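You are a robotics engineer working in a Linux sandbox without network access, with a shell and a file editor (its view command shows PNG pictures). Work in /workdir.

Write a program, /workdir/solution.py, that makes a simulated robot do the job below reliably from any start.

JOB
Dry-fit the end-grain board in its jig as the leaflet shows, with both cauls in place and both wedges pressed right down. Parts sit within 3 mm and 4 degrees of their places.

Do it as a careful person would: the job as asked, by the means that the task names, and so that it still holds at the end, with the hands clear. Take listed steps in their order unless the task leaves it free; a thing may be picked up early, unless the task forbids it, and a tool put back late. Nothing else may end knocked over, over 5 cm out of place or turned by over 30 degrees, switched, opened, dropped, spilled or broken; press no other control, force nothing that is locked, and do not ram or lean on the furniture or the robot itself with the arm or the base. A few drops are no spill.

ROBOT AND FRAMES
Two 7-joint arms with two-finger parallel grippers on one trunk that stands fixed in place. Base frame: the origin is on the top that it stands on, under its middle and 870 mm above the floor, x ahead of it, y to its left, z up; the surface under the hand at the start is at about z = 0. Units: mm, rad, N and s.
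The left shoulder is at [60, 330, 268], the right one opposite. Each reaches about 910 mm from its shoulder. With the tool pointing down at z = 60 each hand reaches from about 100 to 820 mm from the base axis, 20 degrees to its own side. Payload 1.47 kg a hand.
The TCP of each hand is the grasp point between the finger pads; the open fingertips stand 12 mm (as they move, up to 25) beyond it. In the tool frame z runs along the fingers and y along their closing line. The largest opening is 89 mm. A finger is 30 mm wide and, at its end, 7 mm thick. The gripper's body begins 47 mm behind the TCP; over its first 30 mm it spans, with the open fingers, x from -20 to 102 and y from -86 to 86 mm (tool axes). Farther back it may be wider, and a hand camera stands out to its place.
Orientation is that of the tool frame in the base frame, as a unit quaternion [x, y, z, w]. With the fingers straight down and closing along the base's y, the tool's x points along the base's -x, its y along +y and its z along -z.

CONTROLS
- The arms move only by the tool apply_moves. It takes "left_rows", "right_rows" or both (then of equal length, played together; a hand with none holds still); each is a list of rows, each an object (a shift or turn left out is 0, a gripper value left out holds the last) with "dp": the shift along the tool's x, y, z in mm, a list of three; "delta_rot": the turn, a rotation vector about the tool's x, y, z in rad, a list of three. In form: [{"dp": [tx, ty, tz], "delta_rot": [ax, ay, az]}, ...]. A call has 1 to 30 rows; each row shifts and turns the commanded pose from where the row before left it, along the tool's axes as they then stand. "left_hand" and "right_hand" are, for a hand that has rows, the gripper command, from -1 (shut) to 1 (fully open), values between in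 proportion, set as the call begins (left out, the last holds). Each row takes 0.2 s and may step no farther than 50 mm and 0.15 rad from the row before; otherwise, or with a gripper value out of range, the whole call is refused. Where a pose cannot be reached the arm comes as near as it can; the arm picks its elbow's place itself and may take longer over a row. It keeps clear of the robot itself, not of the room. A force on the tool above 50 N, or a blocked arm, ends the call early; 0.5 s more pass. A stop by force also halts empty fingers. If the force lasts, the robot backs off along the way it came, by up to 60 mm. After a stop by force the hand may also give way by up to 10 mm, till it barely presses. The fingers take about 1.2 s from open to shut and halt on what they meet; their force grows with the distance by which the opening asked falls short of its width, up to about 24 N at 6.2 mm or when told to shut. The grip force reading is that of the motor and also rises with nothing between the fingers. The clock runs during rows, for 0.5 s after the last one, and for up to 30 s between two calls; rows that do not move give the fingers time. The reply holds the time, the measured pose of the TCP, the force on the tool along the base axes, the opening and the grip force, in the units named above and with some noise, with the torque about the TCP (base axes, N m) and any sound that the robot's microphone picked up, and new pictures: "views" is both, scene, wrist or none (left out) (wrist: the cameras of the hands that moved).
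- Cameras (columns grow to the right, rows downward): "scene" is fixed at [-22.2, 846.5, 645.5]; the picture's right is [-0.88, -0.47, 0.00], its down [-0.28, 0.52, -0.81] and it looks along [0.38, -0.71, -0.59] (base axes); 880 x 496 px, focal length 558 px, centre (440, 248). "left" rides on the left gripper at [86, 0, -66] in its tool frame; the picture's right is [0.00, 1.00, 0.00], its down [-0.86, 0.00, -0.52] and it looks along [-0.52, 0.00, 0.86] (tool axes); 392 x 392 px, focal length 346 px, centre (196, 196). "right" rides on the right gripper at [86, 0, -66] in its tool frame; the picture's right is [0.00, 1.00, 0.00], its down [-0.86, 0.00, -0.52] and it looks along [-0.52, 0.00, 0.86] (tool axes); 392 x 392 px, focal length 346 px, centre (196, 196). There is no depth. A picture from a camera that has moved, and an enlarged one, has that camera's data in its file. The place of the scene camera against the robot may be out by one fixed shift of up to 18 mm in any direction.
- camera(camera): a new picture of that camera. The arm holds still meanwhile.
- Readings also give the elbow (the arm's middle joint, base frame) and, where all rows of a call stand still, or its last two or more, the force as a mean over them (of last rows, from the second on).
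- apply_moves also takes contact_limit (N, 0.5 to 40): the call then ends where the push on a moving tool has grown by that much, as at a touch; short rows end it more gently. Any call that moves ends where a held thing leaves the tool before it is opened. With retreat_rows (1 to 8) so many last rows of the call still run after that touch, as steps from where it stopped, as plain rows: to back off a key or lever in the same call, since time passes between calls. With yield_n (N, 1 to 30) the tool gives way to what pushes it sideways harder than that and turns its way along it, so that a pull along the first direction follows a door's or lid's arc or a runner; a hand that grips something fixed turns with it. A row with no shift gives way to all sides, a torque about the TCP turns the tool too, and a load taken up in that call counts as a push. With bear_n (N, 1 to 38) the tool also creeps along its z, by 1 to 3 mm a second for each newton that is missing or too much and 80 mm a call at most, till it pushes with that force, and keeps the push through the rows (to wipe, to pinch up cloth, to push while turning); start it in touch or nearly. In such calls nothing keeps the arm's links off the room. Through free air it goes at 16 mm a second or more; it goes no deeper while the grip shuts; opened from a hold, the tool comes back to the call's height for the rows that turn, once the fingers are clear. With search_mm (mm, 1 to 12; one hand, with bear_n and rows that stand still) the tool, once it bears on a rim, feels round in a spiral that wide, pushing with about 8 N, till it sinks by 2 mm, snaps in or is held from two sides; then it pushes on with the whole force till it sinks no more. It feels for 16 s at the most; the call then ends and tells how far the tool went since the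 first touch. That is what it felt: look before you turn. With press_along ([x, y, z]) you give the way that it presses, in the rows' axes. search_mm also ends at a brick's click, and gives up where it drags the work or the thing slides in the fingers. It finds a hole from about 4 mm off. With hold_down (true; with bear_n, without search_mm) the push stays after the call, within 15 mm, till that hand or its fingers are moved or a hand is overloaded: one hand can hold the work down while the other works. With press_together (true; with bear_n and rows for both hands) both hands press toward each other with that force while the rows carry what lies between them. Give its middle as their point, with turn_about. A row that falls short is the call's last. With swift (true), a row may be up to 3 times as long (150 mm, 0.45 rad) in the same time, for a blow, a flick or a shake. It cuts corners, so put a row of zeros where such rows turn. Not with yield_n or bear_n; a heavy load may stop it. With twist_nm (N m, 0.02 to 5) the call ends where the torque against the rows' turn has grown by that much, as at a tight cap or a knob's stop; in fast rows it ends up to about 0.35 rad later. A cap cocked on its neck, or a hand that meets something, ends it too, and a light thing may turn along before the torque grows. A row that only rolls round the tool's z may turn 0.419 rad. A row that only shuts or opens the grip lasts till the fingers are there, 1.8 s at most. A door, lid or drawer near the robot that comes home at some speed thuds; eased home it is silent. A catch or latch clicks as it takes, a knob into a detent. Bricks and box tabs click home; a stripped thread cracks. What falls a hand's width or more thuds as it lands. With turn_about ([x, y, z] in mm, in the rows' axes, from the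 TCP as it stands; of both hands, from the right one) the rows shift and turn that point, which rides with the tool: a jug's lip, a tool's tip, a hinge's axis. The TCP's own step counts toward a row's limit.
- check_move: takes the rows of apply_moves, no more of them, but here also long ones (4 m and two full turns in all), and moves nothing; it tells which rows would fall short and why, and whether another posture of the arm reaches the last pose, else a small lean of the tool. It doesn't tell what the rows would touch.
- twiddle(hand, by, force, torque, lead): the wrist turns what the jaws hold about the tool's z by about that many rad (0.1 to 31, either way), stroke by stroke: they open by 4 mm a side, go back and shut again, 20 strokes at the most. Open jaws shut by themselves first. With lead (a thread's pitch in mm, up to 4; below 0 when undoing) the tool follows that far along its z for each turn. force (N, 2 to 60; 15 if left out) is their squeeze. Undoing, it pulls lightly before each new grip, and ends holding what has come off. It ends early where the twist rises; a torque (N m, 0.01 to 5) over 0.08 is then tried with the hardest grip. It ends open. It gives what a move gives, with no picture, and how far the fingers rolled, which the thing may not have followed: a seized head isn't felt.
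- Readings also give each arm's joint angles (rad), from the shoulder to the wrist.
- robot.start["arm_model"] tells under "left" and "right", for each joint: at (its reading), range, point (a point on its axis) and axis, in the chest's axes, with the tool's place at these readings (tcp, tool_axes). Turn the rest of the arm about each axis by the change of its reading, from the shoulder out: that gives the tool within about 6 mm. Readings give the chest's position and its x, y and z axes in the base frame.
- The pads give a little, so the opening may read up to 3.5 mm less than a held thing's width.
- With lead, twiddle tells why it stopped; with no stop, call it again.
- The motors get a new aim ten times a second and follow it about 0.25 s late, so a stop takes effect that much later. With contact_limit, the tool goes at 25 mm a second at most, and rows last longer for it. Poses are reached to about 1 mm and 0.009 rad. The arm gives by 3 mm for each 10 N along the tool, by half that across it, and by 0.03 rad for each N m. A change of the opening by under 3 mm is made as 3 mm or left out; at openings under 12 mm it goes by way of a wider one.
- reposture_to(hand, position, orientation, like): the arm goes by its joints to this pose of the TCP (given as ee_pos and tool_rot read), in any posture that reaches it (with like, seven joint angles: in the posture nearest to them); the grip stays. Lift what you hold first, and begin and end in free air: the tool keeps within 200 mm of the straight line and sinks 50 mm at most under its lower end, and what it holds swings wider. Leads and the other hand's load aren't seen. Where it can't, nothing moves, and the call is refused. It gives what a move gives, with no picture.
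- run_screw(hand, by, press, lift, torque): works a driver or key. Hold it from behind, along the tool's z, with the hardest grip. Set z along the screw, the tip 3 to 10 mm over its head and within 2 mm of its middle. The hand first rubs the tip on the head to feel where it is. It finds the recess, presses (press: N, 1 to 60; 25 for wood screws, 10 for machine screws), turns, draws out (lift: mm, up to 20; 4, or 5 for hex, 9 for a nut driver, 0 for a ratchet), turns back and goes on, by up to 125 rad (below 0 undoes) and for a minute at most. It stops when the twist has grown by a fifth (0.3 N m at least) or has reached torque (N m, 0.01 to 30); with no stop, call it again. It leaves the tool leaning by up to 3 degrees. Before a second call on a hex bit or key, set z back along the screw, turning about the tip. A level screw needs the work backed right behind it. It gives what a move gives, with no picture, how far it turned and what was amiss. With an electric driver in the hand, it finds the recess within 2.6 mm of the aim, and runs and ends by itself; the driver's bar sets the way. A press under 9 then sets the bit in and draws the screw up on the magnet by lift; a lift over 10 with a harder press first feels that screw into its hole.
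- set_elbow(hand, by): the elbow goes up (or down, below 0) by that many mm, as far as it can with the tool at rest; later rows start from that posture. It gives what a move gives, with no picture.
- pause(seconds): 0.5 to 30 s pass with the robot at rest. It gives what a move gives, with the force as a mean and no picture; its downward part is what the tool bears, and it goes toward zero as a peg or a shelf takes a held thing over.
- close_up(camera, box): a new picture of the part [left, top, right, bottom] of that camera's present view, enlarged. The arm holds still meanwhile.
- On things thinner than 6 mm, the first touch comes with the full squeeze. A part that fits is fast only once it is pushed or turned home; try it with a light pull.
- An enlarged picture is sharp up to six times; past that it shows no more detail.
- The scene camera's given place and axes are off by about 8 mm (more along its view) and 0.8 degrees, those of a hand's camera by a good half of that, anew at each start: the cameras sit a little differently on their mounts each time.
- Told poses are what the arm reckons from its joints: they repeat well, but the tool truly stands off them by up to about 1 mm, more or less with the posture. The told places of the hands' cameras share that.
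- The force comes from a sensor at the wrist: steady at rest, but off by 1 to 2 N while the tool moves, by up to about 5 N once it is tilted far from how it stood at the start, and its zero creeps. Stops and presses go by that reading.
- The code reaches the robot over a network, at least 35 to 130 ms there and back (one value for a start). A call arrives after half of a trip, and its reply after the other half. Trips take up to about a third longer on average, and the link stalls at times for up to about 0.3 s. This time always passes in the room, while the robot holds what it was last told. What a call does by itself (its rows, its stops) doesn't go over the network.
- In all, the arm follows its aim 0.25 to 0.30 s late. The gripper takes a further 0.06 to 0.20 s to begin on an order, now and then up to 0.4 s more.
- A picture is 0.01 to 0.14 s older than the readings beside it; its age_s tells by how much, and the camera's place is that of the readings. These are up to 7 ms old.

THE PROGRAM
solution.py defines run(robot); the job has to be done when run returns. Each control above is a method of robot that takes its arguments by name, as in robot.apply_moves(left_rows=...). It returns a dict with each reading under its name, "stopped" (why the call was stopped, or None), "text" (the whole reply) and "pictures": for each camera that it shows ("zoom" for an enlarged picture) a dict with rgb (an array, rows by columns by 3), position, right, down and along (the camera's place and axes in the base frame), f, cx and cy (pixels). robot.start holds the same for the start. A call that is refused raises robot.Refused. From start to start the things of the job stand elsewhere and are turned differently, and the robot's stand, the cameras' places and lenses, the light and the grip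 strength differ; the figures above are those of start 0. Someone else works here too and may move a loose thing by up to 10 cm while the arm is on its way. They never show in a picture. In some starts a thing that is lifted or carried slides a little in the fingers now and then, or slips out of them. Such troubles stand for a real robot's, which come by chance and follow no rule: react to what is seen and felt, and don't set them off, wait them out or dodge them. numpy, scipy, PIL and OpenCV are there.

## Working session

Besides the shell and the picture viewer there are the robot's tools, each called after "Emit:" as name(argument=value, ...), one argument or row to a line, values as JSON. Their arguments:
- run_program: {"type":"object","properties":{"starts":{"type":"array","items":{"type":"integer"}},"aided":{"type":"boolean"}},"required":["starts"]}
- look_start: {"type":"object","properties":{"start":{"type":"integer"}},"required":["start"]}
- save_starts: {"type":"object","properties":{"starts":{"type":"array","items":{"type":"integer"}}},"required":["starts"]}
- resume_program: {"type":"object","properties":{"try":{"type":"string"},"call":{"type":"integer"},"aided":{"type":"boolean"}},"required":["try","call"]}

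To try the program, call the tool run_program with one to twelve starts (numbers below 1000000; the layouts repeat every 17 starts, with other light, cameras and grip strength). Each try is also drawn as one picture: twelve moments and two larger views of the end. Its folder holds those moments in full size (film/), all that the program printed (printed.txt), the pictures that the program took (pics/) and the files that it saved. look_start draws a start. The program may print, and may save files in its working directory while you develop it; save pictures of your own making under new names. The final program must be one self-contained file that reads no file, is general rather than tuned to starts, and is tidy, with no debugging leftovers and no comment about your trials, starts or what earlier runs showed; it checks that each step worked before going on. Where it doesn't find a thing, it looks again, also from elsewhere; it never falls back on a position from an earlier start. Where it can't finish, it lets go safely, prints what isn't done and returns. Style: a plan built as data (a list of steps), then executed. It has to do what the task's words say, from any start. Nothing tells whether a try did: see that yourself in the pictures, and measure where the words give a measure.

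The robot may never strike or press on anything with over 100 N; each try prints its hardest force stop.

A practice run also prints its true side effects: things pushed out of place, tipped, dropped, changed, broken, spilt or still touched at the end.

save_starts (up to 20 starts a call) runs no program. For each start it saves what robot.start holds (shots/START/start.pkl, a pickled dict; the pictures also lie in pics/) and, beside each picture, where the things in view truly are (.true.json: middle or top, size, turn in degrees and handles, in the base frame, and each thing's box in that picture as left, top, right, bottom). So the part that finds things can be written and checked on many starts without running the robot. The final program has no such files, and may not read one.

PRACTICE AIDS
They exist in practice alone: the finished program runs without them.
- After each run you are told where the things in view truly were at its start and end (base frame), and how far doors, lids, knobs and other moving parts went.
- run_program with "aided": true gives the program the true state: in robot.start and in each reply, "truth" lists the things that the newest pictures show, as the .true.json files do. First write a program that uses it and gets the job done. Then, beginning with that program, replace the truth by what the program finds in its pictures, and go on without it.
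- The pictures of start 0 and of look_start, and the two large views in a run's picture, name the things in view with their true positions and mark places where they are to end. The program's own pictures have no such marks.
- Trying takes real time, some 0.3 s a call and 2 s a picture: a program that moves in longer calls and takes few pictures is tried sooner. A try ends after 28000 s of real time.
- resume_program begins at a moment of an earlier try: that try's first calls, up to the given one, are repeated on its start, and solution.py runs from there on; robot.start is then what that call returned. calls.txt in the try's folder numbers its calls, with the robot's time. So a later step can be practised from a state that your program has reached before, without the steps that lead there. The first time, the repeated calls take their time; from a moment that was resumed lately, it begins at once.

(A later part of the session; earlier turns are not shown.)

Emit:
run_program(
  starts=[35,36,37,38,39,41,42,45,46,47,50,51],
  aided=true,
)

```text
start 35: the program ran to its end; ended at 1126 s after 748 calls; force stops 0; side effects: none; picture: runs/016_start35/film.png
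truly, at the start (base frame, mm): purpleheart end-grain block middle [180.0, 74.0, 23.0], turned 25.0 degrees; walnut end-grain block middle [440.0, 335.0, 23.0], turned 15.0 degrees; purpleheart end-grain block middle [179.0, -266.0, 23.0], turned -166.0 degrees; walnut end-grain block middle [350.0, 275.0, 23.0], turned -90.0 degrees; maple end-grain block middle [280.0, 293.0, 23.0], turned -90.0 degrees; cherry end-grain block middle [280.0, 190.0, 23.0], turned -90.0 degrees; padauk end-grain block middle [433.0, 258.0, 23.0], turned -45.0 degrees; cherry end-grain block middle [207.0, -395.0, 23.0], turned -127.0 degrees; maple end-grain block middle [211.0, 150.0, 23.0], turned 121.0 degrees; walnut end-grain block middle [397.0, 189.0, 23.0], turned 1.0 degrees; purpleheart end-grain block middle [280.0, 105.0, 23.0], turned -90.0 degrees; walnut end-grain block middle [193.0, 261.0, 23.0], turned -139.0 degrees; purpleheart end-grain block middle [211.0, -468.0, 23.0], turned -87.0 degrees; taped caul middle [368.0, -394.0, 22.0], turned -87.0 degrees; clamping wedge middle [308.0, -301.0, 32.0], turned -114.0 degrees; taped caul middle [423.0, -391.0, 22.0], turned -87.0 degrees
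truly, at the end (base frame, mm): purpleheart end-grain block middle [399.0, -155.0, 34.0], turned 0.0 degrees; walnut end-grain block middle [327.0, -10.0, 34.0], turned 0.0 degrees; purpleheart end-grain block middle [179.0, -266.0, 23.0], turned -166.0 degrees; walnut end-grain block middle [399.0, -82.0, 34.0], turned -90.0 degrees; maple end-grain block middle [280.0, 293.0, 23.0], turned -90.0 degrees; cherry end-grain block middle [308.0, -47.0, 34.0], turned 180.0 degrees; padauk end-grain block middle [325.0, -494.0, 27.0], turned -120.0 degrees; cherry end-grain block middle [207.0, -395.0, 23.0], turned -127.0 degrees; maple end-grain block middle [363.0, -64.0, 34.0], turned 90.0 degrees; walnut end-grain block middle [397.0, 189.0, 23.0], turned 1.0 degrees; purpleheart end-grain block middle [399.0, -10.0, 34.0], turned -90.0 degrees; walnut end-grain block middle [193.0, 261.0, 23.0], turned -139.0 degrees; purpleheart end-grain block middle [211.0, -468.0, 23.0], turned -87.0 degrees; taped caul middle [368.0, -394.0, 22.0], turned -87.0 degrees; clamping wedge middle [308.0, -301.0, 32.0], turned -114.0 degrees; taped caul middle [423.0, -391.0, 22.0], turned -87.0 degrees
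Looking again: FIXTURE 0
Looking again: FIXTURE 1
Looking again: FIXTURE 5
Looking again: FIXTURE 6
Stopped: the padauk at 90 mm down and 90 mm across the jig could not be fitted. Not done: padauk at 90 mm down and 90 mm across the jig; cherry at 72 
END t 1126.1 calls 748

start 36: the program ran to its end; ended at 1097 s after 751 calls; force stops 0; side effects: none; picture: runs/016_start36/film.png
truly, at the start (base frame, mm): purpleheart end-grain block middle [206.0, 199.0, 23.0], turned -155.0 degrees; walnut end-grain block middle [418.0, 314.0, 23.0], turned -94.0 degrees; purpleheart end-grain block middle [247.0, -221.0, 23.0], turned 61.0 degrees; walnut end-grain block middle [348.0, 318.0, 23.0], turned -94.0 degrees; maple end-grain block middle [273.0, 377.0, 23.0], turned 90.0 degrees; cherry end-grain block middle [273.0, 238.0, 23.0], turned -94.0 degrees; padauk end-grain block middle [211.0, 363.0, 23.0], turned -94.0 degrees; cherry end-grain block middle [230.0, -313.0, 23.0], turned -67.0 degrees; maple end-grain block middle [193.0, 283.0, 23.0], turned -95.0 degrees; walnut end-grain block middle [409.0, 174.0, 23.0], turned -94.0 degrees; purpleheart end-grain block middle [278.0, 128.0, 23.0], turned 44.0 degrees; walnut end-grain block middle [339.0, 178.0, 23.0], turned -94.0 degrees; purpleheart end-grain block middle [214.0, -409.0, 23.0], turned 98.0 degrees; taped caul middle [369.0, -319.0, 22.0], turned -94.0 degrees; clamping wedge middle [291.0, -280.0, 32.0], turned 177.0 degrees; taped caul middle [422.0, -347.0, 22.0], turned -93.0 degrees
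truly, at the end (base frame, mm): purpleheart end-grain block middle [399.0, -104.0, 34.0], turned 180.0 degrees; walnut end-grain block middle [327.0, -104.0, 34.0], turned 180.0 degrees; purpleheart end-grain block middle [255.0, 40.0, 34.0], turned 180.0 degrees; walnut end-grain block middle [255.0, -32.0, 34.0], turned 90.0 degrees; maple end-grain block middle [363.0, -14.0, 34.0], turned -90.0 degrees; cherry end-grain block middle [309.0, 4.0, 34.0], turned 0.0 degrees; padauk end-grain block middle [327.0, -32.0, 34.0], turned 180.0 degrees; cherry end-grain block middle [345.0, -68.0, 34.0], turned 0.0 degrees; maple end-grain block middle [291.0, -50.0, 34.0], turned 90.0 degrees; walnut end-grain block middle [327.0, 40.0, 34.0], turned 0.0 degrees; purpleheart end-grain block middle [399.0, 40.0, 34.0], turned 90.0 degrees; walnut end-grain block middle [399.0, -32.0, 34.0], turned -90.0 degrees; purpleheart end-grain block middle [255.0, -104.0, 34.0], turned 180.0 degrees; taped caul middle [229.0, -32.0, 33.0], turned 90.0 degrees; clamping wedge middle [211.0, -31.0, 43.0], turned -180.0 degrees; taped caul middle [327.0, -130.0, 33.0], turned 180.0 degrees
Looking again: the purpleheart is not where it was seen
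Looking again: stopped in row 6 (left hand): the held thing left the tool; the commanded pose is now the measured one
Looking again: stopped in row 10 (left hand): the held thing left the tool; the commanded pose is now the measured one
Looking again: stopped in row 5 (left hand): the held thing left the tool; the commanded pose is now the measured one
Looking again: the maple is not where it was seen
Looking again: FIXTURE 13
Looking again: FIXTURE 14
Looking again: FIXTURE 15
Looking again: FIXTURE 16
The board is dry-fitted, with both cauls in place and both wedges down.
END t 1097.0 calls 751

start 37: the program ran to its end; ended at 2053 s after 1426 calls; force stops 0; side effects: none; picture: runs/016_start37/film.png
truly, at the start (base frame, mm): purpleheart end-grain block middle [185.0, 105.0, 23.0], turned 48.0 degrees; walnut end-grain block middle [442.0, 341.0, 23.0], turned 29.0 degrees; purpleheart end-grain block middle [224.0, -279.0, 23.0], turned 31.0 degrees; walnut end-grain block middle [422.0, 258.0, 23.0], turned 7.0 degrees; maple end-grain block middle [310.0, 271.0, 23.0], turned 155.0 degrees; cherry end-grain block middle [280.0, 190.0, 23.0], turned -90.0 degrees; padauk end-grain block middle [210.0, 247.0, 23.0], turned 127.0 degrees; cherry end-grain block middle [191.0, -419.0, 23.0], turned 129.0 degrees; maple end-grain block middle [203.0, 168.0, 23.0], turned 8.0 degrees; walnut end-grain block middle [420.0, 135.0, 23.0], turned -90.0 degrees; purpleheart end-grain block middle [280.0, 105.0, 23.0], turned -90.0 degrees; walnut end-grain block middle [350.0, 135.0, 23.0], turned -90.0 degrees; purpleheart end-grain block middle [416.0, -267.0, 23.0], turned 40.0 degrees; taped caul middle [363.0, -395.0, 22.0],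 turned -88.0 degrees; clamping wedge middle [302.0, -277.0, 32.0], turned -5.0 degrees; taped caul middle [417.0, -392.0, 22.0], turned -88.0 degrees
truly, at the end (base frame, mm): purpleheart end-grain block middle [399.0, -154.0, 34.0], turned 0.0 degrees; walnut end-grain block middle [399.0, -82.0, 34.0], turned -90.0 degrees; purpleheart end-grain block middle [255.0, -154.0, 34.0], turned 0.0 degrees; walnut end-grain block middle [327.0, -10.0, 34.0], turned 0.0 degrees; maple end-grain block middle [363.0, -64.0, 34.0], turned 90.0 degrees; cherry end-grain block middle [345.0, -118.0, 34.0], turned 0.0 degrees; padauk end-grain block middle [327.0, -82.0, 34.0], turned 90.0 degrees; cherry end-grain block middle [309.0, -46.0, 34.0], turned 180.0 degrees; maple end-grain block middle [291.0, -100.0, 34.0], turned -90.0 degrees; walnut end-grain block middle [255.0, -82.0, 34.0], turned 90.0 degrees; purpleheart end-grain block middle [399.0, -10.0, 34.0], turned -90.0 degrees; walnut end-grain block middle [327.0, -154.0, 34.0], turned 0.0 degrees; purpleheart end-grain block middle [255.0, -10.0, 34.0], turned -90.0 degrees; taped caul middle [327.0, -180.0, 33.0], turned 180.0 degrees; clamping wedge middle [211.0, -81.0, 43.0], turned -180.0 degrees; taped caul middle [229.0, -82.0, 33.0], turned 90.0 degrees
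Looking again: the purpleheart is not where it was seen
Looking again: FIXTURE 1
Looking again: something is in the way of the fingers at the walnut
Looking again: FIXTURE 5
Looking again: FIXTURE 6
Looking again: the left arm fell short
Looking again: FIXTURE 10
Looking again: the walnut is not where it was seen
Looking again: FIXTURE 13
Looking again: the caul could not be gripped as it lay
Looking again: something is in the way of the fingers at the caul
Looking again: something is in the way of the fingers at the caul
Looking again: something is in the way of the fingers at the caul
Looking again: something is in the way of the fingers at the caul
Looking again: the fingers missed the caul
Looking again: FIXTURE 14
Looking again: FIXTURE 15
The board is dry-fitted, with both cauls in place and both wedges down.
END t 2053.3 calls 1426

start 38: the program ran to its end; ended at 1125 s after 765 calls; force stops 0; side effects: none; picture: runs/016_start38/film.png
truly, at the start (base frame, mm): purpleheart end-grain block middle [180.0, 185.0, 23.0], turned -135.0 degrees; walnut end-grain block middle [437.0, 392.0, 23.0], turned 115.0 degrees; purpleheart end-grain block middle [291.0, -226.0, 23.0], turned 36.0 degrees; walnut end-grain block middle [341.0, 366.0, 23.0], turned -93.0 degrees; maple end-grain block middle [272.0, 387.0, 23.0], turned -93.0 degrees; cherry end-grain block middle [267.0, 285.0, 23.0], turned -93.0 degrees; padauk end-grain block middle [195.0, 388.0, 23.0], turned 67.0 degrees; cherry end-grain block middle [177.0, -269.0, 23.0], turned 166.0 degrees; maple end-grain block middle [176.0, 277.0, 23.0], turned 163.0 degrees; walnut end-grain block middle [405.0, 223.0, 23.0], turned -93.0 degrees; purpleheart end-grain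 block middle [265.0, 213.0, 23.0], turned -118.0 degrees; walnut end-grain block middle [335.0, 226.0, 23.0], turned -93.0 degrees; purpleheart end-grain block middle [232.0, -406.0, 23.0], turned 73.0 degrees; taped caul middle [370.0, -355.0, 22.0], turned -90.0 degrees; clamping wedge middle [254.0, -296.0, 32.0], turned 9.0 degrees; taped caul middle [425.0, -355.0, 22.0], turned -90.0 degrees
truly, at the end (base frame, mm): purpleheart end-grain block middle [255.0, 40.0, 34.0], turned 180.0 degrees; walnut end-grain block middle [255.0, -32.0, 34.0], turned 90.0 degrees; purpleheart end-grain block middle [399.0, -104.0, 34.0], turned 90.0 degrees; walnut end-grain block middle [327.0, -104.0, 34.0], turned -180.0 degrees; maple end-grain block middle [363.0, -14.0, 34.0], turned 90.0 degrees; cherry end-grain block middle [309.0, 4.0, 34.0], turned 0.0 degrees; padauk end-grain block middle [327.0, -32.0, 34.0], turned -90.0 degrees; cherry end-grain block middle [345.0, -68.0, 34.0], turned 180.0 degrees; maple end-grain block middle [291.0, -50.0, 34.0], turned 90.0 degrees; walnut end-grain block middle [327.0, 40.0, 34.0], turned 0.0 degrees; purpleheart end-grain block middle [399.0, 40.0, 34.0], turned 180.0 degrees; walnut end-grain block middle [399.0, -32.0, 34.0], turned -90.0 degrees; purpleheart end-grain block middle [255.0, -104.0, 34.0], turned -180.0 degrees; taped caul middle [229.0, -32.0, 33.0], turned 90.0 degrees; clamping wedge middle [327.0, -148.0, 43.0], turned -90.0 degrees; taped caul middle [327.0, -130.0, 33.0], turned 0.0 degrees
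Looking again: FIXTURE 1
Looking again: FIXTURE 2
Looking again: FIXTURE 4
Looking again: FIXTURE 8
Looking again: FIXTURE 13
Looking again: FIXTURE 14
Looking again: FIXTURE 15
The board is dry-fitted, with both cauls in place and both wedges down.
END t 1123.2 calls 765

start 39: the program ran to its end; ended at 2063 s after 1426 calls; force stops 0; side effects: none; picture: runs/016_start39/film.png
truly, at the start (base frame, mm): purpleheart end-grain block middle [181.0, 139.0, 23.0], turned -95.0 degrees; walnut end-grain block middle [406.0, 288.0, 23.0], turned -95.0 degrees; purpleheart end-grain block middle [281.0, -384.0, 23.0], turned -96.0 degrees; walnut end-grain block middle [347.0, 344.0, 23.0], turned -113.0 degrees; maple end-grain block middle [268.0, 319.0, 23.0], turned -95.0 degrees; cherry end-grain block middle [259.0, 217.0, 23.0], turned -95.0 degrees; padauk end-grain block middle [194.0, 314.0, 23.0], turned -159.0 degrees; cherry end-grain block middle [196.0, -373.0, 23.0], turned 142.0 degrees; maple end-grain block middle [190.0, 238.0, 23.0], turned -95.0 degrees; walnut end-grain block middle [393.0, 149.0, 23.0], turned -95.0 degrees; purpleheart end-grain block middle [256.0, 102.0, 23.0], turned -161.0 degrees; walnut end-grain block middle [323.0, 155.0, 23.0], turned -95.0 degrees; purpleheart end-grain block middle [223.0, -458.0, 23.0], turned -78.0 degrees; taped caul middle [370.0, -405.0, 22.0], turned -90.0 degrees; clamping wedge middle [307.0, -277.0, 32.0], turned -53.0 degrees; taped caul middle [425.0, -405.0, 22.0], turned -90.0 degrees
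truly, at the end (base frame, mm): purpleheart end-grain block middle [399.0, -154.0, 34.0], turned -90.0 degrees; walnut end-grain block middle [255.0, -82.0, 34.0], turned -90.0 degrees; purpleheart end-grain block middle [255.0, -10.0, 34.0], turned 90.0 degrees; walnut end-grain block middle [399.0, -82.0, 34.0], turned 90.0 degrees; maple end-grain block middle [363.0, -64.0, 34.0], turned -90.0 degrees; cherry end-grain block middle [309.0, -46.0, 34.0], turned 0.0 degrees; padauk end-grain block middle [327.0, -82.0, 34.0], turned 180.0 degrees; cherry end-grain block middle [345.0, -118.0, 34.0], turned 180.0 degrees; maple end-grain block middle [291.0, -100.0, 34.0], turned -90.0 degrees; walnut end-grain block middle [327.0, -154.0, 34.0], turned 0.0 degrees; purpleheart end-grain block middle [399.0, -10.0, 34.0], turned 180.0 degrees; walnut end-grain block middle [327.0, -10.0, 34.0], turned 0.0 degrees; purpleheart end-grain block middle [255.0, -154.0, 34.0], turned -90.0 degrees; taped caul middle [229.0, -83.0, 33.0], turned 90.0 degrees; clamping wedge middle [211.0, -81.0, 43.0], turned -180.0 degrees; taped caul middle [328.0, -180.0, 33.0], turned 0.0 degrees
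Looking again: stopped in row 5 (left hand): the held thing left the tool; the commanded pose is now the measured one
Looking again: the cherry is not where it was seen
Looking again: FIXTURE 6
Looking again: FIXTURE 7
Looking again: stopped in row 5 (left hand): the held thing left the tool; the commanded pose is now the measured one
Looking again: FIXTURE 10
Looking again: FIXTURE 13
Looking again: the caul could not be gripped as it lay
Looking again: the caul could not be gripped as it lay
Looking again: the caul could not be gripped as it lay
Looking again: the caul could not be gripped as it lay
Looking again: something is in the way of the fingers at the caul
Looking again: something is in the way of the fingers at the caul
Looking again: something is in the way of the fingers at the caul
Looking again: something is in the way of the fingers at the caul
Looking again: something is in the way of the fingers at the caul
Looking again: something is in the way of the fingers at the caul
Looking again: something is in the way of the fingers at the caul
Looking again: something is in the way of the fingers at the caul
Looking again: something is in the way of the fingers at the caul
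Looking again: something is in the way of the fingers at the caul
Looking again: something is in the way of the fingers at the caul
Looking again: FIXTURE 14
Looking again: FIXTURE 15
Looking again: FIXTURE 16
The board is dry-fitted, with both cauls in place and both wedges down.
END t 2061.0 calls 1426

start 41: the program ran to its end; ended at 1282 s after 835 calls; force stops 0; side effects: none; picture: runs/016_start41/film.png
truly, at the start (base frame, mm): purpleheart end-grain block middle [210.0, 205.0, 23.0], turned -90.0 degrees; walnut end-grain block middle [445.0, 396.0, 23.0], turned -15.0 degrees; purpleheart end-grain block middle [309.0, -171.0, 23.0], turned 109.0 degrees; walnut end-grain block middle [339.0, 410.0, 23.0], turned 83.0 degrees; maple end-grain block middle [280.0, 393.0, 23.0], turned -90.0 degrees; cherry end-grain block middle [282.0, 277.0, 23.0], turned -91.0 degrees; padauk end-grain block middle [194.0, 429.0, 23.0], turned 15.0 degrees; cherry end-grain block middle [230.0, -281.0, 23.0], turned 95.0 degrees; maple end-grain block middle [210.0, 305.0, 23.0], turned -90.0 degrees; walnut end-grain block middle [420.0, 235.0, 23.0], turned -90.0 degrees; purpleheart end-grain block middle [280.0, 205.0, 23.0], turned -90.0 degrees; walnut end-grain block middle [350.0, 235.0, 23.0], turned -90.0 degrees; taped caul middle [370.0, -305.0, 22.0], turned -90.0 degrees; clamping wedge middle [290.0, -245.0, 32.0], turned 180.0 degrees; taped caul middle [425.0, -305.0, 22.0], turned -90.0 degrees; clamping wedge middle [323.0, -399.0, 32.0], turned -135.0 degrees
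truly, at the end (base frame, mm): purpleheart end-grain block middle [255.0, 90.0, 34.0], turned -180.0 degrees; walnut end-grain block middle [327.0, 90.0, 34.0], turned 0.0 degrees; purpleheart end-grain block middle [399.0, -54.0, 34.0], turned 90.0 degrees; walnut end-grain block middle [327.0, -54.0, 34.0], turned 0.0 degrees; maple end-grain block middle [363.0, 36.0, 34.0], turned -90.0 degrees; cherry end-grain block middle [309.0, 54.0, 34.0], turned 0.0 degrees; padauk end-grain block middle [327.0, 18.0, 34.0], turned -90.0 degrees; cherry end-grain block middle [345.0, -18.0, 34.0], turned 180.0 degrees; maple end-grain block middle [291.0, 0.0, 34.0], turned 90.0 degrees; walnut end-grain block middle [255.0, 18.0, 34.0], turned -90.0 degrees; purpleheart end-grain block middle [399.0, 90.0, 34.0], turned 0.0 degrees; walnut end-grain block middle [399.0, 18.0, 34.0], turned -90.0 degrees; purpleheart end-grain block middle [255.0, -54.0, 34.0], turned 0.0 degrees; taped caul middle [327.0, -80.0, 33.0], turned 0.0 degrees; clamping wedge middle [211.0, 19.0, 43.0], turned 180.0 degrees; taped caul middle [229.0, 19.0, 33.0], turned -90.0 degrees
Looking again: stopped in row 5 (left hand): the held thing left the tool; the commanded pose is now the measured one
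Looking again: FIXTURE 3
Looking again: the walnut is not where it was seen
Looking again: FIXTURE 13
Looking again: FIXTURE 15
Looking again: FIXTURE 16
The board is dry-fitted, with both cauls in place and both wedges down.
END t 1282.0 calls 835

start 42: the program ran to its end; ended at 1347 s after 905 calls; force stops 0; side effects: none; picture: runs/016_start42/film.png
truly, at the start (base frame, mm): purpleheart end-grain block middle [214.0, 47.0, 23.0], turned -89.0 degrees; walnut end-grain block middle [442.0, 203.0, 23.0], turned -152.0 degrees; purpleheart end-grain block middle [249.0, -422.0, 23.0], turned 52.0 degrees; walnut end-grain block middle [352.0, 219.0, 23.0], turned -89.0 degrees; maple end-grain block middle [281.0, 236.0, 23.0], turned -89.0 degrees; cherry end-grain block middle [283.0, 133.0, 23.0], turned -89.0 degrees; padauk end-grain block middle [228.0, 274.0, 23.0], turned 5.0 degrees; cherry end-grain block middle [381.0, -335.0, 23.0], turned 175.0 degrees; maple end-grain block middle [192.0, 144.0, 23.0], turned 171.0 degrees; walnut end-grain block middle [424.0, 80.0, 23.0], turned -89.0 degrees; purpleheart end-grain block middle [284.0, 48.0, 23.0], turned -89.0 degrees; walnut end-grain block middle [354.0, 79.0, 23.0], turned -89.0 degrees; purpleheart end-grain block middle [229.0, -543.0, 23.0], turned 145.0 degrees; taped caul middle [370.0, -455.0, 22.0], turned -90.0 degrees; clamping wedge middle [303.0, -318.0, 32.0], turned -154.0 degrees; taped caul middle [425.0, -455.0, 22.0], turned -90.0 degrees
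truly, at the end (base frame, mm): purpleheart end-grain block middle [399.0, -204.0, 34.0], turned -180.0 degrees; walnut end-grain block middle [327.0, -204.0, 34.0], turned -180.0 degrees; purpleheart end-grain block middle [255.0, -204.0, 34.0], turned 0.0 degrees; walnut end-grain block middle [327.0, -60.0, 34.0], turned 0.0 degrees; maple end-grain block middle [363.0, -114.0, 34.0], turned -90.0 degrees; cherry end-grain block middle [309.0, -96.0, 34.0], turned 0.0 degrees; padauk end-grain block middle [327.0, -132.0, 34.0], turned -90.0 degrees; cherry end-grain block middle [345.0, -168.0, 34.0], turned 180.0 degrees; maple end-grain block middle [291.0, -150.0, 34.0], turned 90.0 degrees; walnut end-grain block middle [255.0, -132.0, 34.0], turned -90.0 degrees; purpleheart end-grain block middle [399.0, -60.0, 34.0], turned 90.0 degrees; walnut end-grain block middle [399.0, -132.0, 34.0], turned -90.0 degrees; purpleheart end-grain block middle [255.0, -60.0, 34.0], turned 0.0 degrees; taped caul middle [326.0, -230.0, 33.0], turned 0.0 degrees; clamping wedge middle [211.0, -132.0, 43.0], turned -180.0 degrees; taped caul middle [229.0, -132.0, 33.0], turned -90.0 degrees
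Looking again: FIXTURE 0
Looking again: FIXTURE 2
Looking again: something is in the way of the purpleheart
Looking again: FIXTURE 3
Looking again: the fingers missed the maple
Looking again: FIXTURE 10
Looking again: FIXTURE 13
Looking again: FIXTURE 14
Looking again: FIXTURE 15
The board is dry-fitted, with both cauls in place and both wedges down.
END t 1345.6 calls 905

start 45: the program ran to its end; ended at 1271 s after 845 calls; force stops 0; side effects: none; picture: runs/016_start45/film.png
truly, at the start (base frame, mm): purpleheart end-grain block middle [177.0, 214.0, 23.0], turned 84.0 degrees; walnut end-grain block middle [402.0, 407.0, 23.0], turned -87.0 degrees; purpleheart end-grain block middle [182.0, -190.0, 23.0], turned 138.0 degrees; walnut end-grain block middle [332.0, 403.0, 23.0], turned -87.0 degrees; maple end-grain block middle [261.0, 417.0, 23.0], turned -87.0 degrees; cherry end-grain block middle [267.0, 314.0, 23.0], turned -87.0 degrees; padauk end-grain block middle [195.0, 396.0, 23.0], turned 5.0 degrees; cherry end-grain block middle [210.0, -285.0, 23.0], turned -90.0 degrees; maple end-grain block middle [196.0, 326.0, 23.0], turned -87.0 degrees; walnut end-grain block middle [429.0, 279.0, 23.0], turned -83.0 degrees; purpleheart end-grain block middle [272.0, 243.0, 23.0], turned -174.0 degrees; walnut end-grain block middle [340.0, 263.0, 23.0], turned -87.0 degrees; purpleheart end-grain block middle [207.0, -397.0, 23.0], turned -60.0 degrees; taped caul middle [370.0, -305.0, 22.0], turned -90.0 degrees; clamping wedge middle [297.0, -180.0, 32.0], turned 55.0 degrees; taped caul middle [448.0, -325.0, 22.0], turned 85.0 degrees
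truly, at the end (base frame, mm): purpleheart end-grain block middle [399.0, 90.0, 34.0], turned 0.0 degrees; walnut end-grain block middle [327.0, 90.0, 34.0], turned 180.0 degrees; purpleheart end-grain block middle [255.0, 90.0, 34.0], turned 180.0 degrees; walnut end-grain block middle [327.0, -54.0, 34.0], turned 180.0 degrees; maple end-grain block middle [363.0, 36.0, 34.0], turned 90.0 degrees; cherry end-grain block middle [309.0, 54.0, 34.0], turned 0.0 degrees; padauk end-grain block middle [327.0, 18.0, 34.0], turned 180.0 degrees; cherry end-grain block middle [345.0, -18.0, 34.0], turned 0.0 degrees; maple end-grain block middle [291.0, 0.0, 34.0], turned -90.0 degrees; walnut end-grain block middle [255.0, 18.0, 34.0], turned -90.0 degrees; purpleheart end-grain block middle [255.0, -54.0, 34.0], turned 90.0 degrees; walnut end-grain block middle [399.0, 18.0, 34.0], turned -90.0 degrees; purpleheart end-grain block middle [399.0, -54.0, 34.0], turned 90.0 degrees; taped caul middle [229.0, 17.0, 33.0], turned 90.0 degrees; clamping wedge middle [328.0, -98.0, 43.0], turned -90.0 degrees; taped caul middle [326.0, -80.0, 33.0], turned 0.0 degrees
Looking again: FIXTURE 0
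Looking again: FIXTURE 5
Looking again: FIXTURE 7
Looking again: stopped in row 5 (left hand): the held thing left the tool; the commanded pose is now the measured one
Looking again: FIXTURE 9
Looking again: the left arm fell short
Looking again: FIXTURE 14
Looking again: FIXTURE 15
The board is dry-fitted, with both cauls in place and both wedges down.
END t 1270.9 calls 845

start 46: the program ran to its end; ended at 1153 s after 737 calls; force stops 0; side effects: none; picture: runs/016_start46/film.png
truly, at the start (base frame, mm): purpleheart end-grain block middle [205.0, 272.0, 23.0], turned -19.0 degrees; walnut end-grain block middle [407.0, 484.0, 23.0], turned 101.0 degrees; purpleheart end-grain block middle [204.0, -119.0, 23.0], turned 70.0 degrees; walnut end-grain block middle [278.0, 462.0, 23.0], turned -79.0 degrees; maple end-grain block middle [180.0, 481.0, 23.0], turned -169.0 degrees; cherry end-grain block middle [270.0, 332.0, 23.0], turned -89.0 degrees; padauk end-grain block middle [404.0, 391.0, 23.0], turned 2.0 degrees; cherry end-grain block middle [244.0, -196.0, 23.0], turned 93.0 degrees; maple end-grain block middle [193.0, 403.0, 23.0], turned 90.0 degrees; walnut end-grain block middle [410.0, 278.0, 23.0], turned -89.0 degrees; purpleheart end-grain block middle [271.0, 247.0, 23.0], turned -89.0 degrees; walnut end-grain block middle [340.0, 277.0, 23.0], turned -89.0 degrees; taped caul middle [370.0, -255.0, 22.0], turned -90.0 degrees; clamping wedge middle [290.0, -195.0, 32.0], turned 180.0 degrees; taped caul middle [449.0, -216.0, 22.0], turned 111.0 degrees; clamping wedge middle [290.0, -305.0, 32.0], turned 180.0 degrees
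truly, at the end (base frame, mm): purpleheart end-grain block middle [255.0, 140.0, 34.0], turned 0.0 degrees; walnut end-grain block middle [399.0, 68.0, 34.0], turned -90.0 degrees; purpleheart end-grain block middle [399.0, -4.0, 34.0], turned 0.0 degrees; walnut end-grain block middle [256.0, 68.0, 34.0], turned 90.0 degrees; maple end-grain block middle [291.0, 50.0, 34.0], turned 90.0 degrees; cherry end-grain block middle [309.0, 104.0, 34.0], turned 0.0 degrees; padauk end-grain block middle [327.0, 68.0, 34.0], turned 0.0 degrees; cherry end-grain block middle [345.0, 32.0, 34.0], turned 180.0 degrees; maple end-grain block middle [363.0, 86.0, 34.0], turned -90.0 degrees; walnut end-grain block middle [327.0, -4.0, 34.0], turned 0.0 degrees; purpleheart end-grain block middle [399.0, 140.0, 34.0], turned 90.0 degrees; walnut end-grain block middle [327.0, 140.0, 34.0], turned 0.0 degrees; purpleheart end-grain block middle [255.0, -4.0, 34.0], turned 0.0 degrees; taped caul middle [326.0, -30.0, 33.0], turned -180.0 degrees; clamping wedge middle [214.0, 70.0, 44.0], turned 0.0 degrees; taped caul middle [229.0, 67.0, 33.0], turned -90.0 degrees
Looking again: FIXTURE 0
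Looking again: FIXTURE 3
Looking again: FIXTURE 7
Looking again: FIXTURE 10
Looking again: FIXTURE 13
Looking again: FIXTURE 14
Looking again: FIXTURE 15
Looking again: FIXTURE 16
The board is dry-fitted, with both cauls in place and both wedges down.
END t 1153.3 calls 737

start 47: the program ran to its end; ended at 2211 s after 1317 calls; force stops 0; side effects: none; picture: runs/016_start47/film.png
truly, at the start (base frame, mm): purpleheart end-grain block middle [191.0, 248.0, 23.0], turned 116.0 degrees; walnut end-grain block middle [407.0, 424.0, 23.0], turned -85.0 degrees; purpleheart end-grain block middle [304.0, -127.0, 23.0], turned -104.0 degrees; walnut end-grain block middle [337.0, 419.0, 23.0], turned -85.0 degrees; maple end-grain block middle [266.0, 431.0, 23.0], turned -85.0 degrees; cherry end-grain block middle [274.0, 328.0, 23.0], turned -85.0 degrees; padauk end-grain block middle [209.0, 478.0, 23.0], turned 176.0 degrees; cherry end-grain block middle [180.0, -179.0, 23.0], turned 4.0 degrees; maple end-grain block middle [203.0, 338.0, 23.0], turned -85.0 degrees; walnut end-grain block middle [418.0, 285.0, 23.0], turned -85.0 degrees; purpleheart end-grain block middle [291.0, 237.0, 23.0], turned 9.0 degrees; walnut end-grain block middle [348.0, 279.0, 23.0], turned -85.0 degrees; purpleheart end-grain block middle [216.0, -343.0, 23.0], turned -9.0 degrees; taped caul middle [353.0, -250.0, 22.0], turned -89.0 degrees; clamping wedge middle [257.0, -227.0, 32.0], turned -147.0 degrees; taped caul middle [432.0, -251.0, 22.0], turned -92.0 degrees
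truly, at the end (base frame, mm): purpleheart end-grain block middle [255.0, 140.0, 34.0], turned 90.0 degrees; walnut end-grain block middle [327.0, 140.0, 34.0], turned 180.0 degrees; purpleheart end-grain block middle [399.0, 140.0, 34.0], turned -90.0 degrees; walnut end-grain block middle [399.0, 68.0, 34.0], turned 90.0 degrees; maple end-grain block middle [363.0, 86.0, 34.0], turned 90.0 degrees; cherry end-grain block middle [309.0, 104.0, 34.0], turned 0.0 degrees; padauk end-grain block middle [327.0, 68.0, 34.0], turned -90.0 degrees; cherry end-grain block middle [345.0, 32.0, 34.0], turned 180.0 degrees; maple end-grain block middle [291.0, 50.0, 34.0], turned 90.0 degrees; walnut end-grain block middle [327.0, -4.0, 34.0], turned 0.0 degrees; purpleheart end-grain block middle [399.0, -4.0, 34.0], turned 0.0 degrees; walnut end-grain block middle [256.0, 67.0, 34.0], turned 90.0 degrees; purpleheart end-grain block middle [255.0, -5.0, 34.0], turned 180.0 degrees; taped caul middle [327.0, -30.0, 33.0], turned -180.0 degrees; clamping wedge middle [211.0, 68.0, 43.0], turned -180.0 degrees; taped caul middle [229.0, 65.0, 33.0], turned -90.0 degrees
Looking again: FIXTURE 0
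Looking again: FIXTURE 1
Looking again: FIXTURE 3
Looking again: stopped in row 5 (left hand): the held thing left the tool; the commanded pose is now the measured one
Looking again: FIXTURE 6
Looking again: FIXTURE 7
Looking again: FIXTURE 8
Looking again: FIXTURE 12
Looking again: FIXTURE 13
Looking again: FIXTURE 14
Looking again: FIXTURE 15
Looking again: the wedge does not find its slot
Looking again: the wedge does not find its slot
Looking again: the wedge does not find its slot
Looking again: the wedge does not find its slot
Looking again: the wedge does not find its slot
Looking again: the wedge does not find its slot
Looking again: something is in the way of the wedge
Looking again: something is in the way of the wedge
Looking again: the wedge does not find its slot
Looking again: the wedge does not find its slot
Looking again: something is in the way of the wedge
Looking again: stopped in row 6 (right hand): the held thing left the tool; the commanded pose is now the measured one
The board is dry-fitted, with both cauls in place and both wedges down.
END t 2211.1 calls 1317

start 50: the program ran to its end; ended at 1517 s after 1068 calls; force stops 0; side effects: none; picture: runs/016_start50/film.png
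truly, at the start (base frame, mm): purpleheart end-grain block middle [212.0, 215.0, 23.0], turned -88.0 degrees; walnut end-grain block middle [416.0, 393.0, 23.0], turned -88.0 degrees; purpleheart end-grain block middle [297.0, -314.0, 23.0], turned 27.0 degrees; walnut end-grain block middle [338.0, 435.0, 23.0], turned -94.0 degrees; maple end-grain block middle [271.0, 428.0, 23.0], turned -109.0 degrees; cherry end-grain block middle [279.0, 302.0, 23.0], turned -88.0 degrees; padauk end-grain block middle [176.0, 363.0, 23.0], turned 94.0 degrees; cherry end-grain block middle [186.0, -210.0, 23.0], turned -21.0 degrees; maple end-grain block middle [203.0, 283.0, 23.0], turned -7.0 degrees; walnut end-grain block middle [421.0, 253.0, 23.0], turned -88.0 degrees; purpleheart end-grain block middle [282.0, 218.0, 23.0], turned -88.0 degrees; walnut end-grain block middle [351.0, 250.0, 23.0], turned -88.0 degrees; purpleheart end-grain block middle [199.0, -351.0, 23.0], turned -128.0 degrees; taped caul middle [370.0, -305.0, 22.0], turned -90.0 degrees; clamping wedge middle [219.0, -278.0, 32.0], turned -86.0 degrees; taped caul middle [425.0, -305.0, 22.0], turned -90.0 degrees
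truly, at the end (base frame, mm): purpleheart end-grain block middle [255.0, 90.0, 34.0], turned 180.0 degrees; walnut end-grain block middle [327.0, 90.0, 34.0], turned 180.0 degrees; purpleheart end-grain block middle [399.0, -54.0, 34.0], turned 0.0 degrees; walnut end-grain block middle [255.0, 18.0, 34.0], turned 90.0 degrees; maple end-grain block middle [363.0, 36.0, 34.0], turned 90.0 degrees; cherry end-grain block middle [309.0, 54.0, 34.0], turned 0.0 degrees; padauk end-grain block middle [327.0, 18.0, 34.0], turned 0.0 degrees; cherry end-grain block middle [345.0, -18.0, 34.0], turned 0.0 degrees; maple end-grain block middle [291.0, 0.0, 34.0], turned -90.0 degrees; walnut end-grain block middle [327.0, -54.0, 34.0], turned 0.0 degrees; purpleheart end-grain block middle [399.0, 90.0, 34.0], turned -90.0 degrees; walnut end-grain block middle [399.0, 18.0, 34.0], turned -90.0 degrees; purpleheart end-grain block middle [255.0, -54.0, 34.0], turned 90.0 degrees; taped caul middle [338.0, -201.0, 17.0], turned 0.0 degrees; clamping wedge middle [219.0, -281.0, 32.0], turned -86.0 degrees; taped caul middle [328.0, -80.0, 33.0], turned 180.0 degrees
Looking again: FIXTURE 1
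Looking again: something is in the way of the fingers at the purpleheart
Looking again: FIXTURE 5
Looking again: FIXTURE 10
Looking again: the walnut could not be gripped as it lay
Looking again: the walnut could not be gripped as it lay
Looking again: FIXTURE 13
Looking again: something is in the way of the fingers at the caul
Stopped: the caul at 188 mm down and 90 mm across the jig could not be fitted. Not done: caul at 188 mm down and 90 mm across the jig; wedge at 90 mm 
END t 1516.6 calls 1068

start 51: the program ran to its end; ended at 1427 s after 936 calls; force stops 0; side effects: none; picture: runs/016_start51/film.png
truly, at the start (base frame, mm): purpleheart end-grain block middle [427.0, 372.0, 23.0], turned 92.0 degrees; walnut end-grain block middle [428.0, 468.0, 23.0], turned 111.0 degrees; purpleheart end-grain block middle [270.0, -117.0, 23.0], turned -49.0 degrees; walnut end-grain block middle [346.0, 430.0, 23.0], turned -97.0 degrees; maple end-grain block middle [279.0, 457.0, 23.0], turned -97.0 degrees; cherry end-grain block middle [266.0, 355.0, 23.0], turned -97.0 degrees; padauk end-grain block middle [212.0, 483.0, 23.0], turned -97.0 degrees; cherry end-grain block middle [210.0, -235.0, 23.0], turned -90.0 degrees; maple end-grain block middle [189.0, 413.0, 23.0], turned -154.0 degrees; walnut end-grain block middle [398.0, 283.0, 23.0], turned -97.0 degrees; purpleheart end-grain block middle [256.0, 270.0, 23.0], turned -97.0 degrees; walnut end-grain block middle [329.0, 291.0, 23.0], turned -97.0 degrees; purpleheart end-grain block middle [247.0, -348.0, 23.0], turned 136.0 degrees; taped caul middle [370.0, -255.0, 22.0], turned -90.0 degrees; clamping wedge middle [296.0, -215.0, 32.0], turned 1.0 degrees; taped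 caul middle [426.0, -279.0, 22.0], turned -90.0 degrees
truly, at the end (base frame, mm): purpleheart end-grain block middle [399.0, 140.0, 34.0], turned 0.0 degrees; walnut end-grain block middle [327.0, -4.0, 34.0], turned 180.0 degrees; purpleheart end-grain block middle [399.0, -4.0, 34.0], turned -90.0 degrees; walnut end-grain block middle [399.0, 68.0, 34.0], turned 90.0 degrees; maple end-grain block middle [363.0, 86.0, 34.0], turned 90.0 degrees; cherry end-grain block middle [309.0, 104.0, 34.0], turned -180.0 degrees; padauk end-grain block middle [327.0, 68.0, 34.0], turned -90.0 degrees; cherry end-grain block middle [345.0, 32.0, 34.0], turned 180.0 degrees; maple end-grain block middle [291.0, 50.0, 34.0], turned 90.0 degrees; walnut end-grain block middle [327.0, 140.0, 34.0], turned 0.0 degrees; purpleheart end-grain block middle [255.0, 140.0, 34.0], turned 0.0 degrees; walnut end-grain block middle [255.0, 68.0, 34.0], turned -90.0 degrees; purpleheart end-grain block middle [255.0, -4.0, 34.0], turned 0.0 degrees; taped caul middle [229.0, 67.0, 33.0], turned 90.0 degrees; clamping wedge middle [211.0, 69.0, 43.0], turned 180.0 degrees; taped caul middle [326.0, -30.0, 33.0], turned -180.0 degrees
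Looking again: FIXTURE 4
Looking again: FIXTURE 5
Looking again: the left arm fell short
Looking again: FIXTURE 6
Looking again: stopped in row 5 (right hand): the held thing left the tool; the commanded pose is now the measured one
Looking again: the caul is not where it was seen
Looking again: something is in the way of the fingers at the caul
Looking again: something is in the way of the fingers at the caul
Looking again: something is in the way of the fingers at the caul
Looking again: something is in the way of the fingers at the caul
Looking again: stopped in row 9 (right hand): the held thing left the tool; the commanded pose is now the measured one
Looking again: FIXTURE 15
Looking again: the wedge is not where it was seen
Looking again: the wedge does not sit well in the fingers
The board is dry-fitted, with both cauls in place and both wedges down.
END t 1427.0 calls 936
```

```bash
cd /workdir; ls; wc -l src/*.py; cat build.sh
```

```text
__pycache__
build.sh
dev
lsall.py
pics
runs
shots
solution.py
src
start0
  144 src/a_geometry.py
  495 src/b_vision.py
  167 src/c_arm.py
  186 src/d_bench.py
  162 src/e_grips.py
  268 src/f_handling.py
  192 src/g_job.py
 1614 total
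#!/bin/bash
cd /workdir
cat src/*.py > solution.py
cp solution.py dev/sol.py
for extra in "$@"; do cat dev/$extra.py >> solution.py; done
python3 -m py_compile solution.py
```

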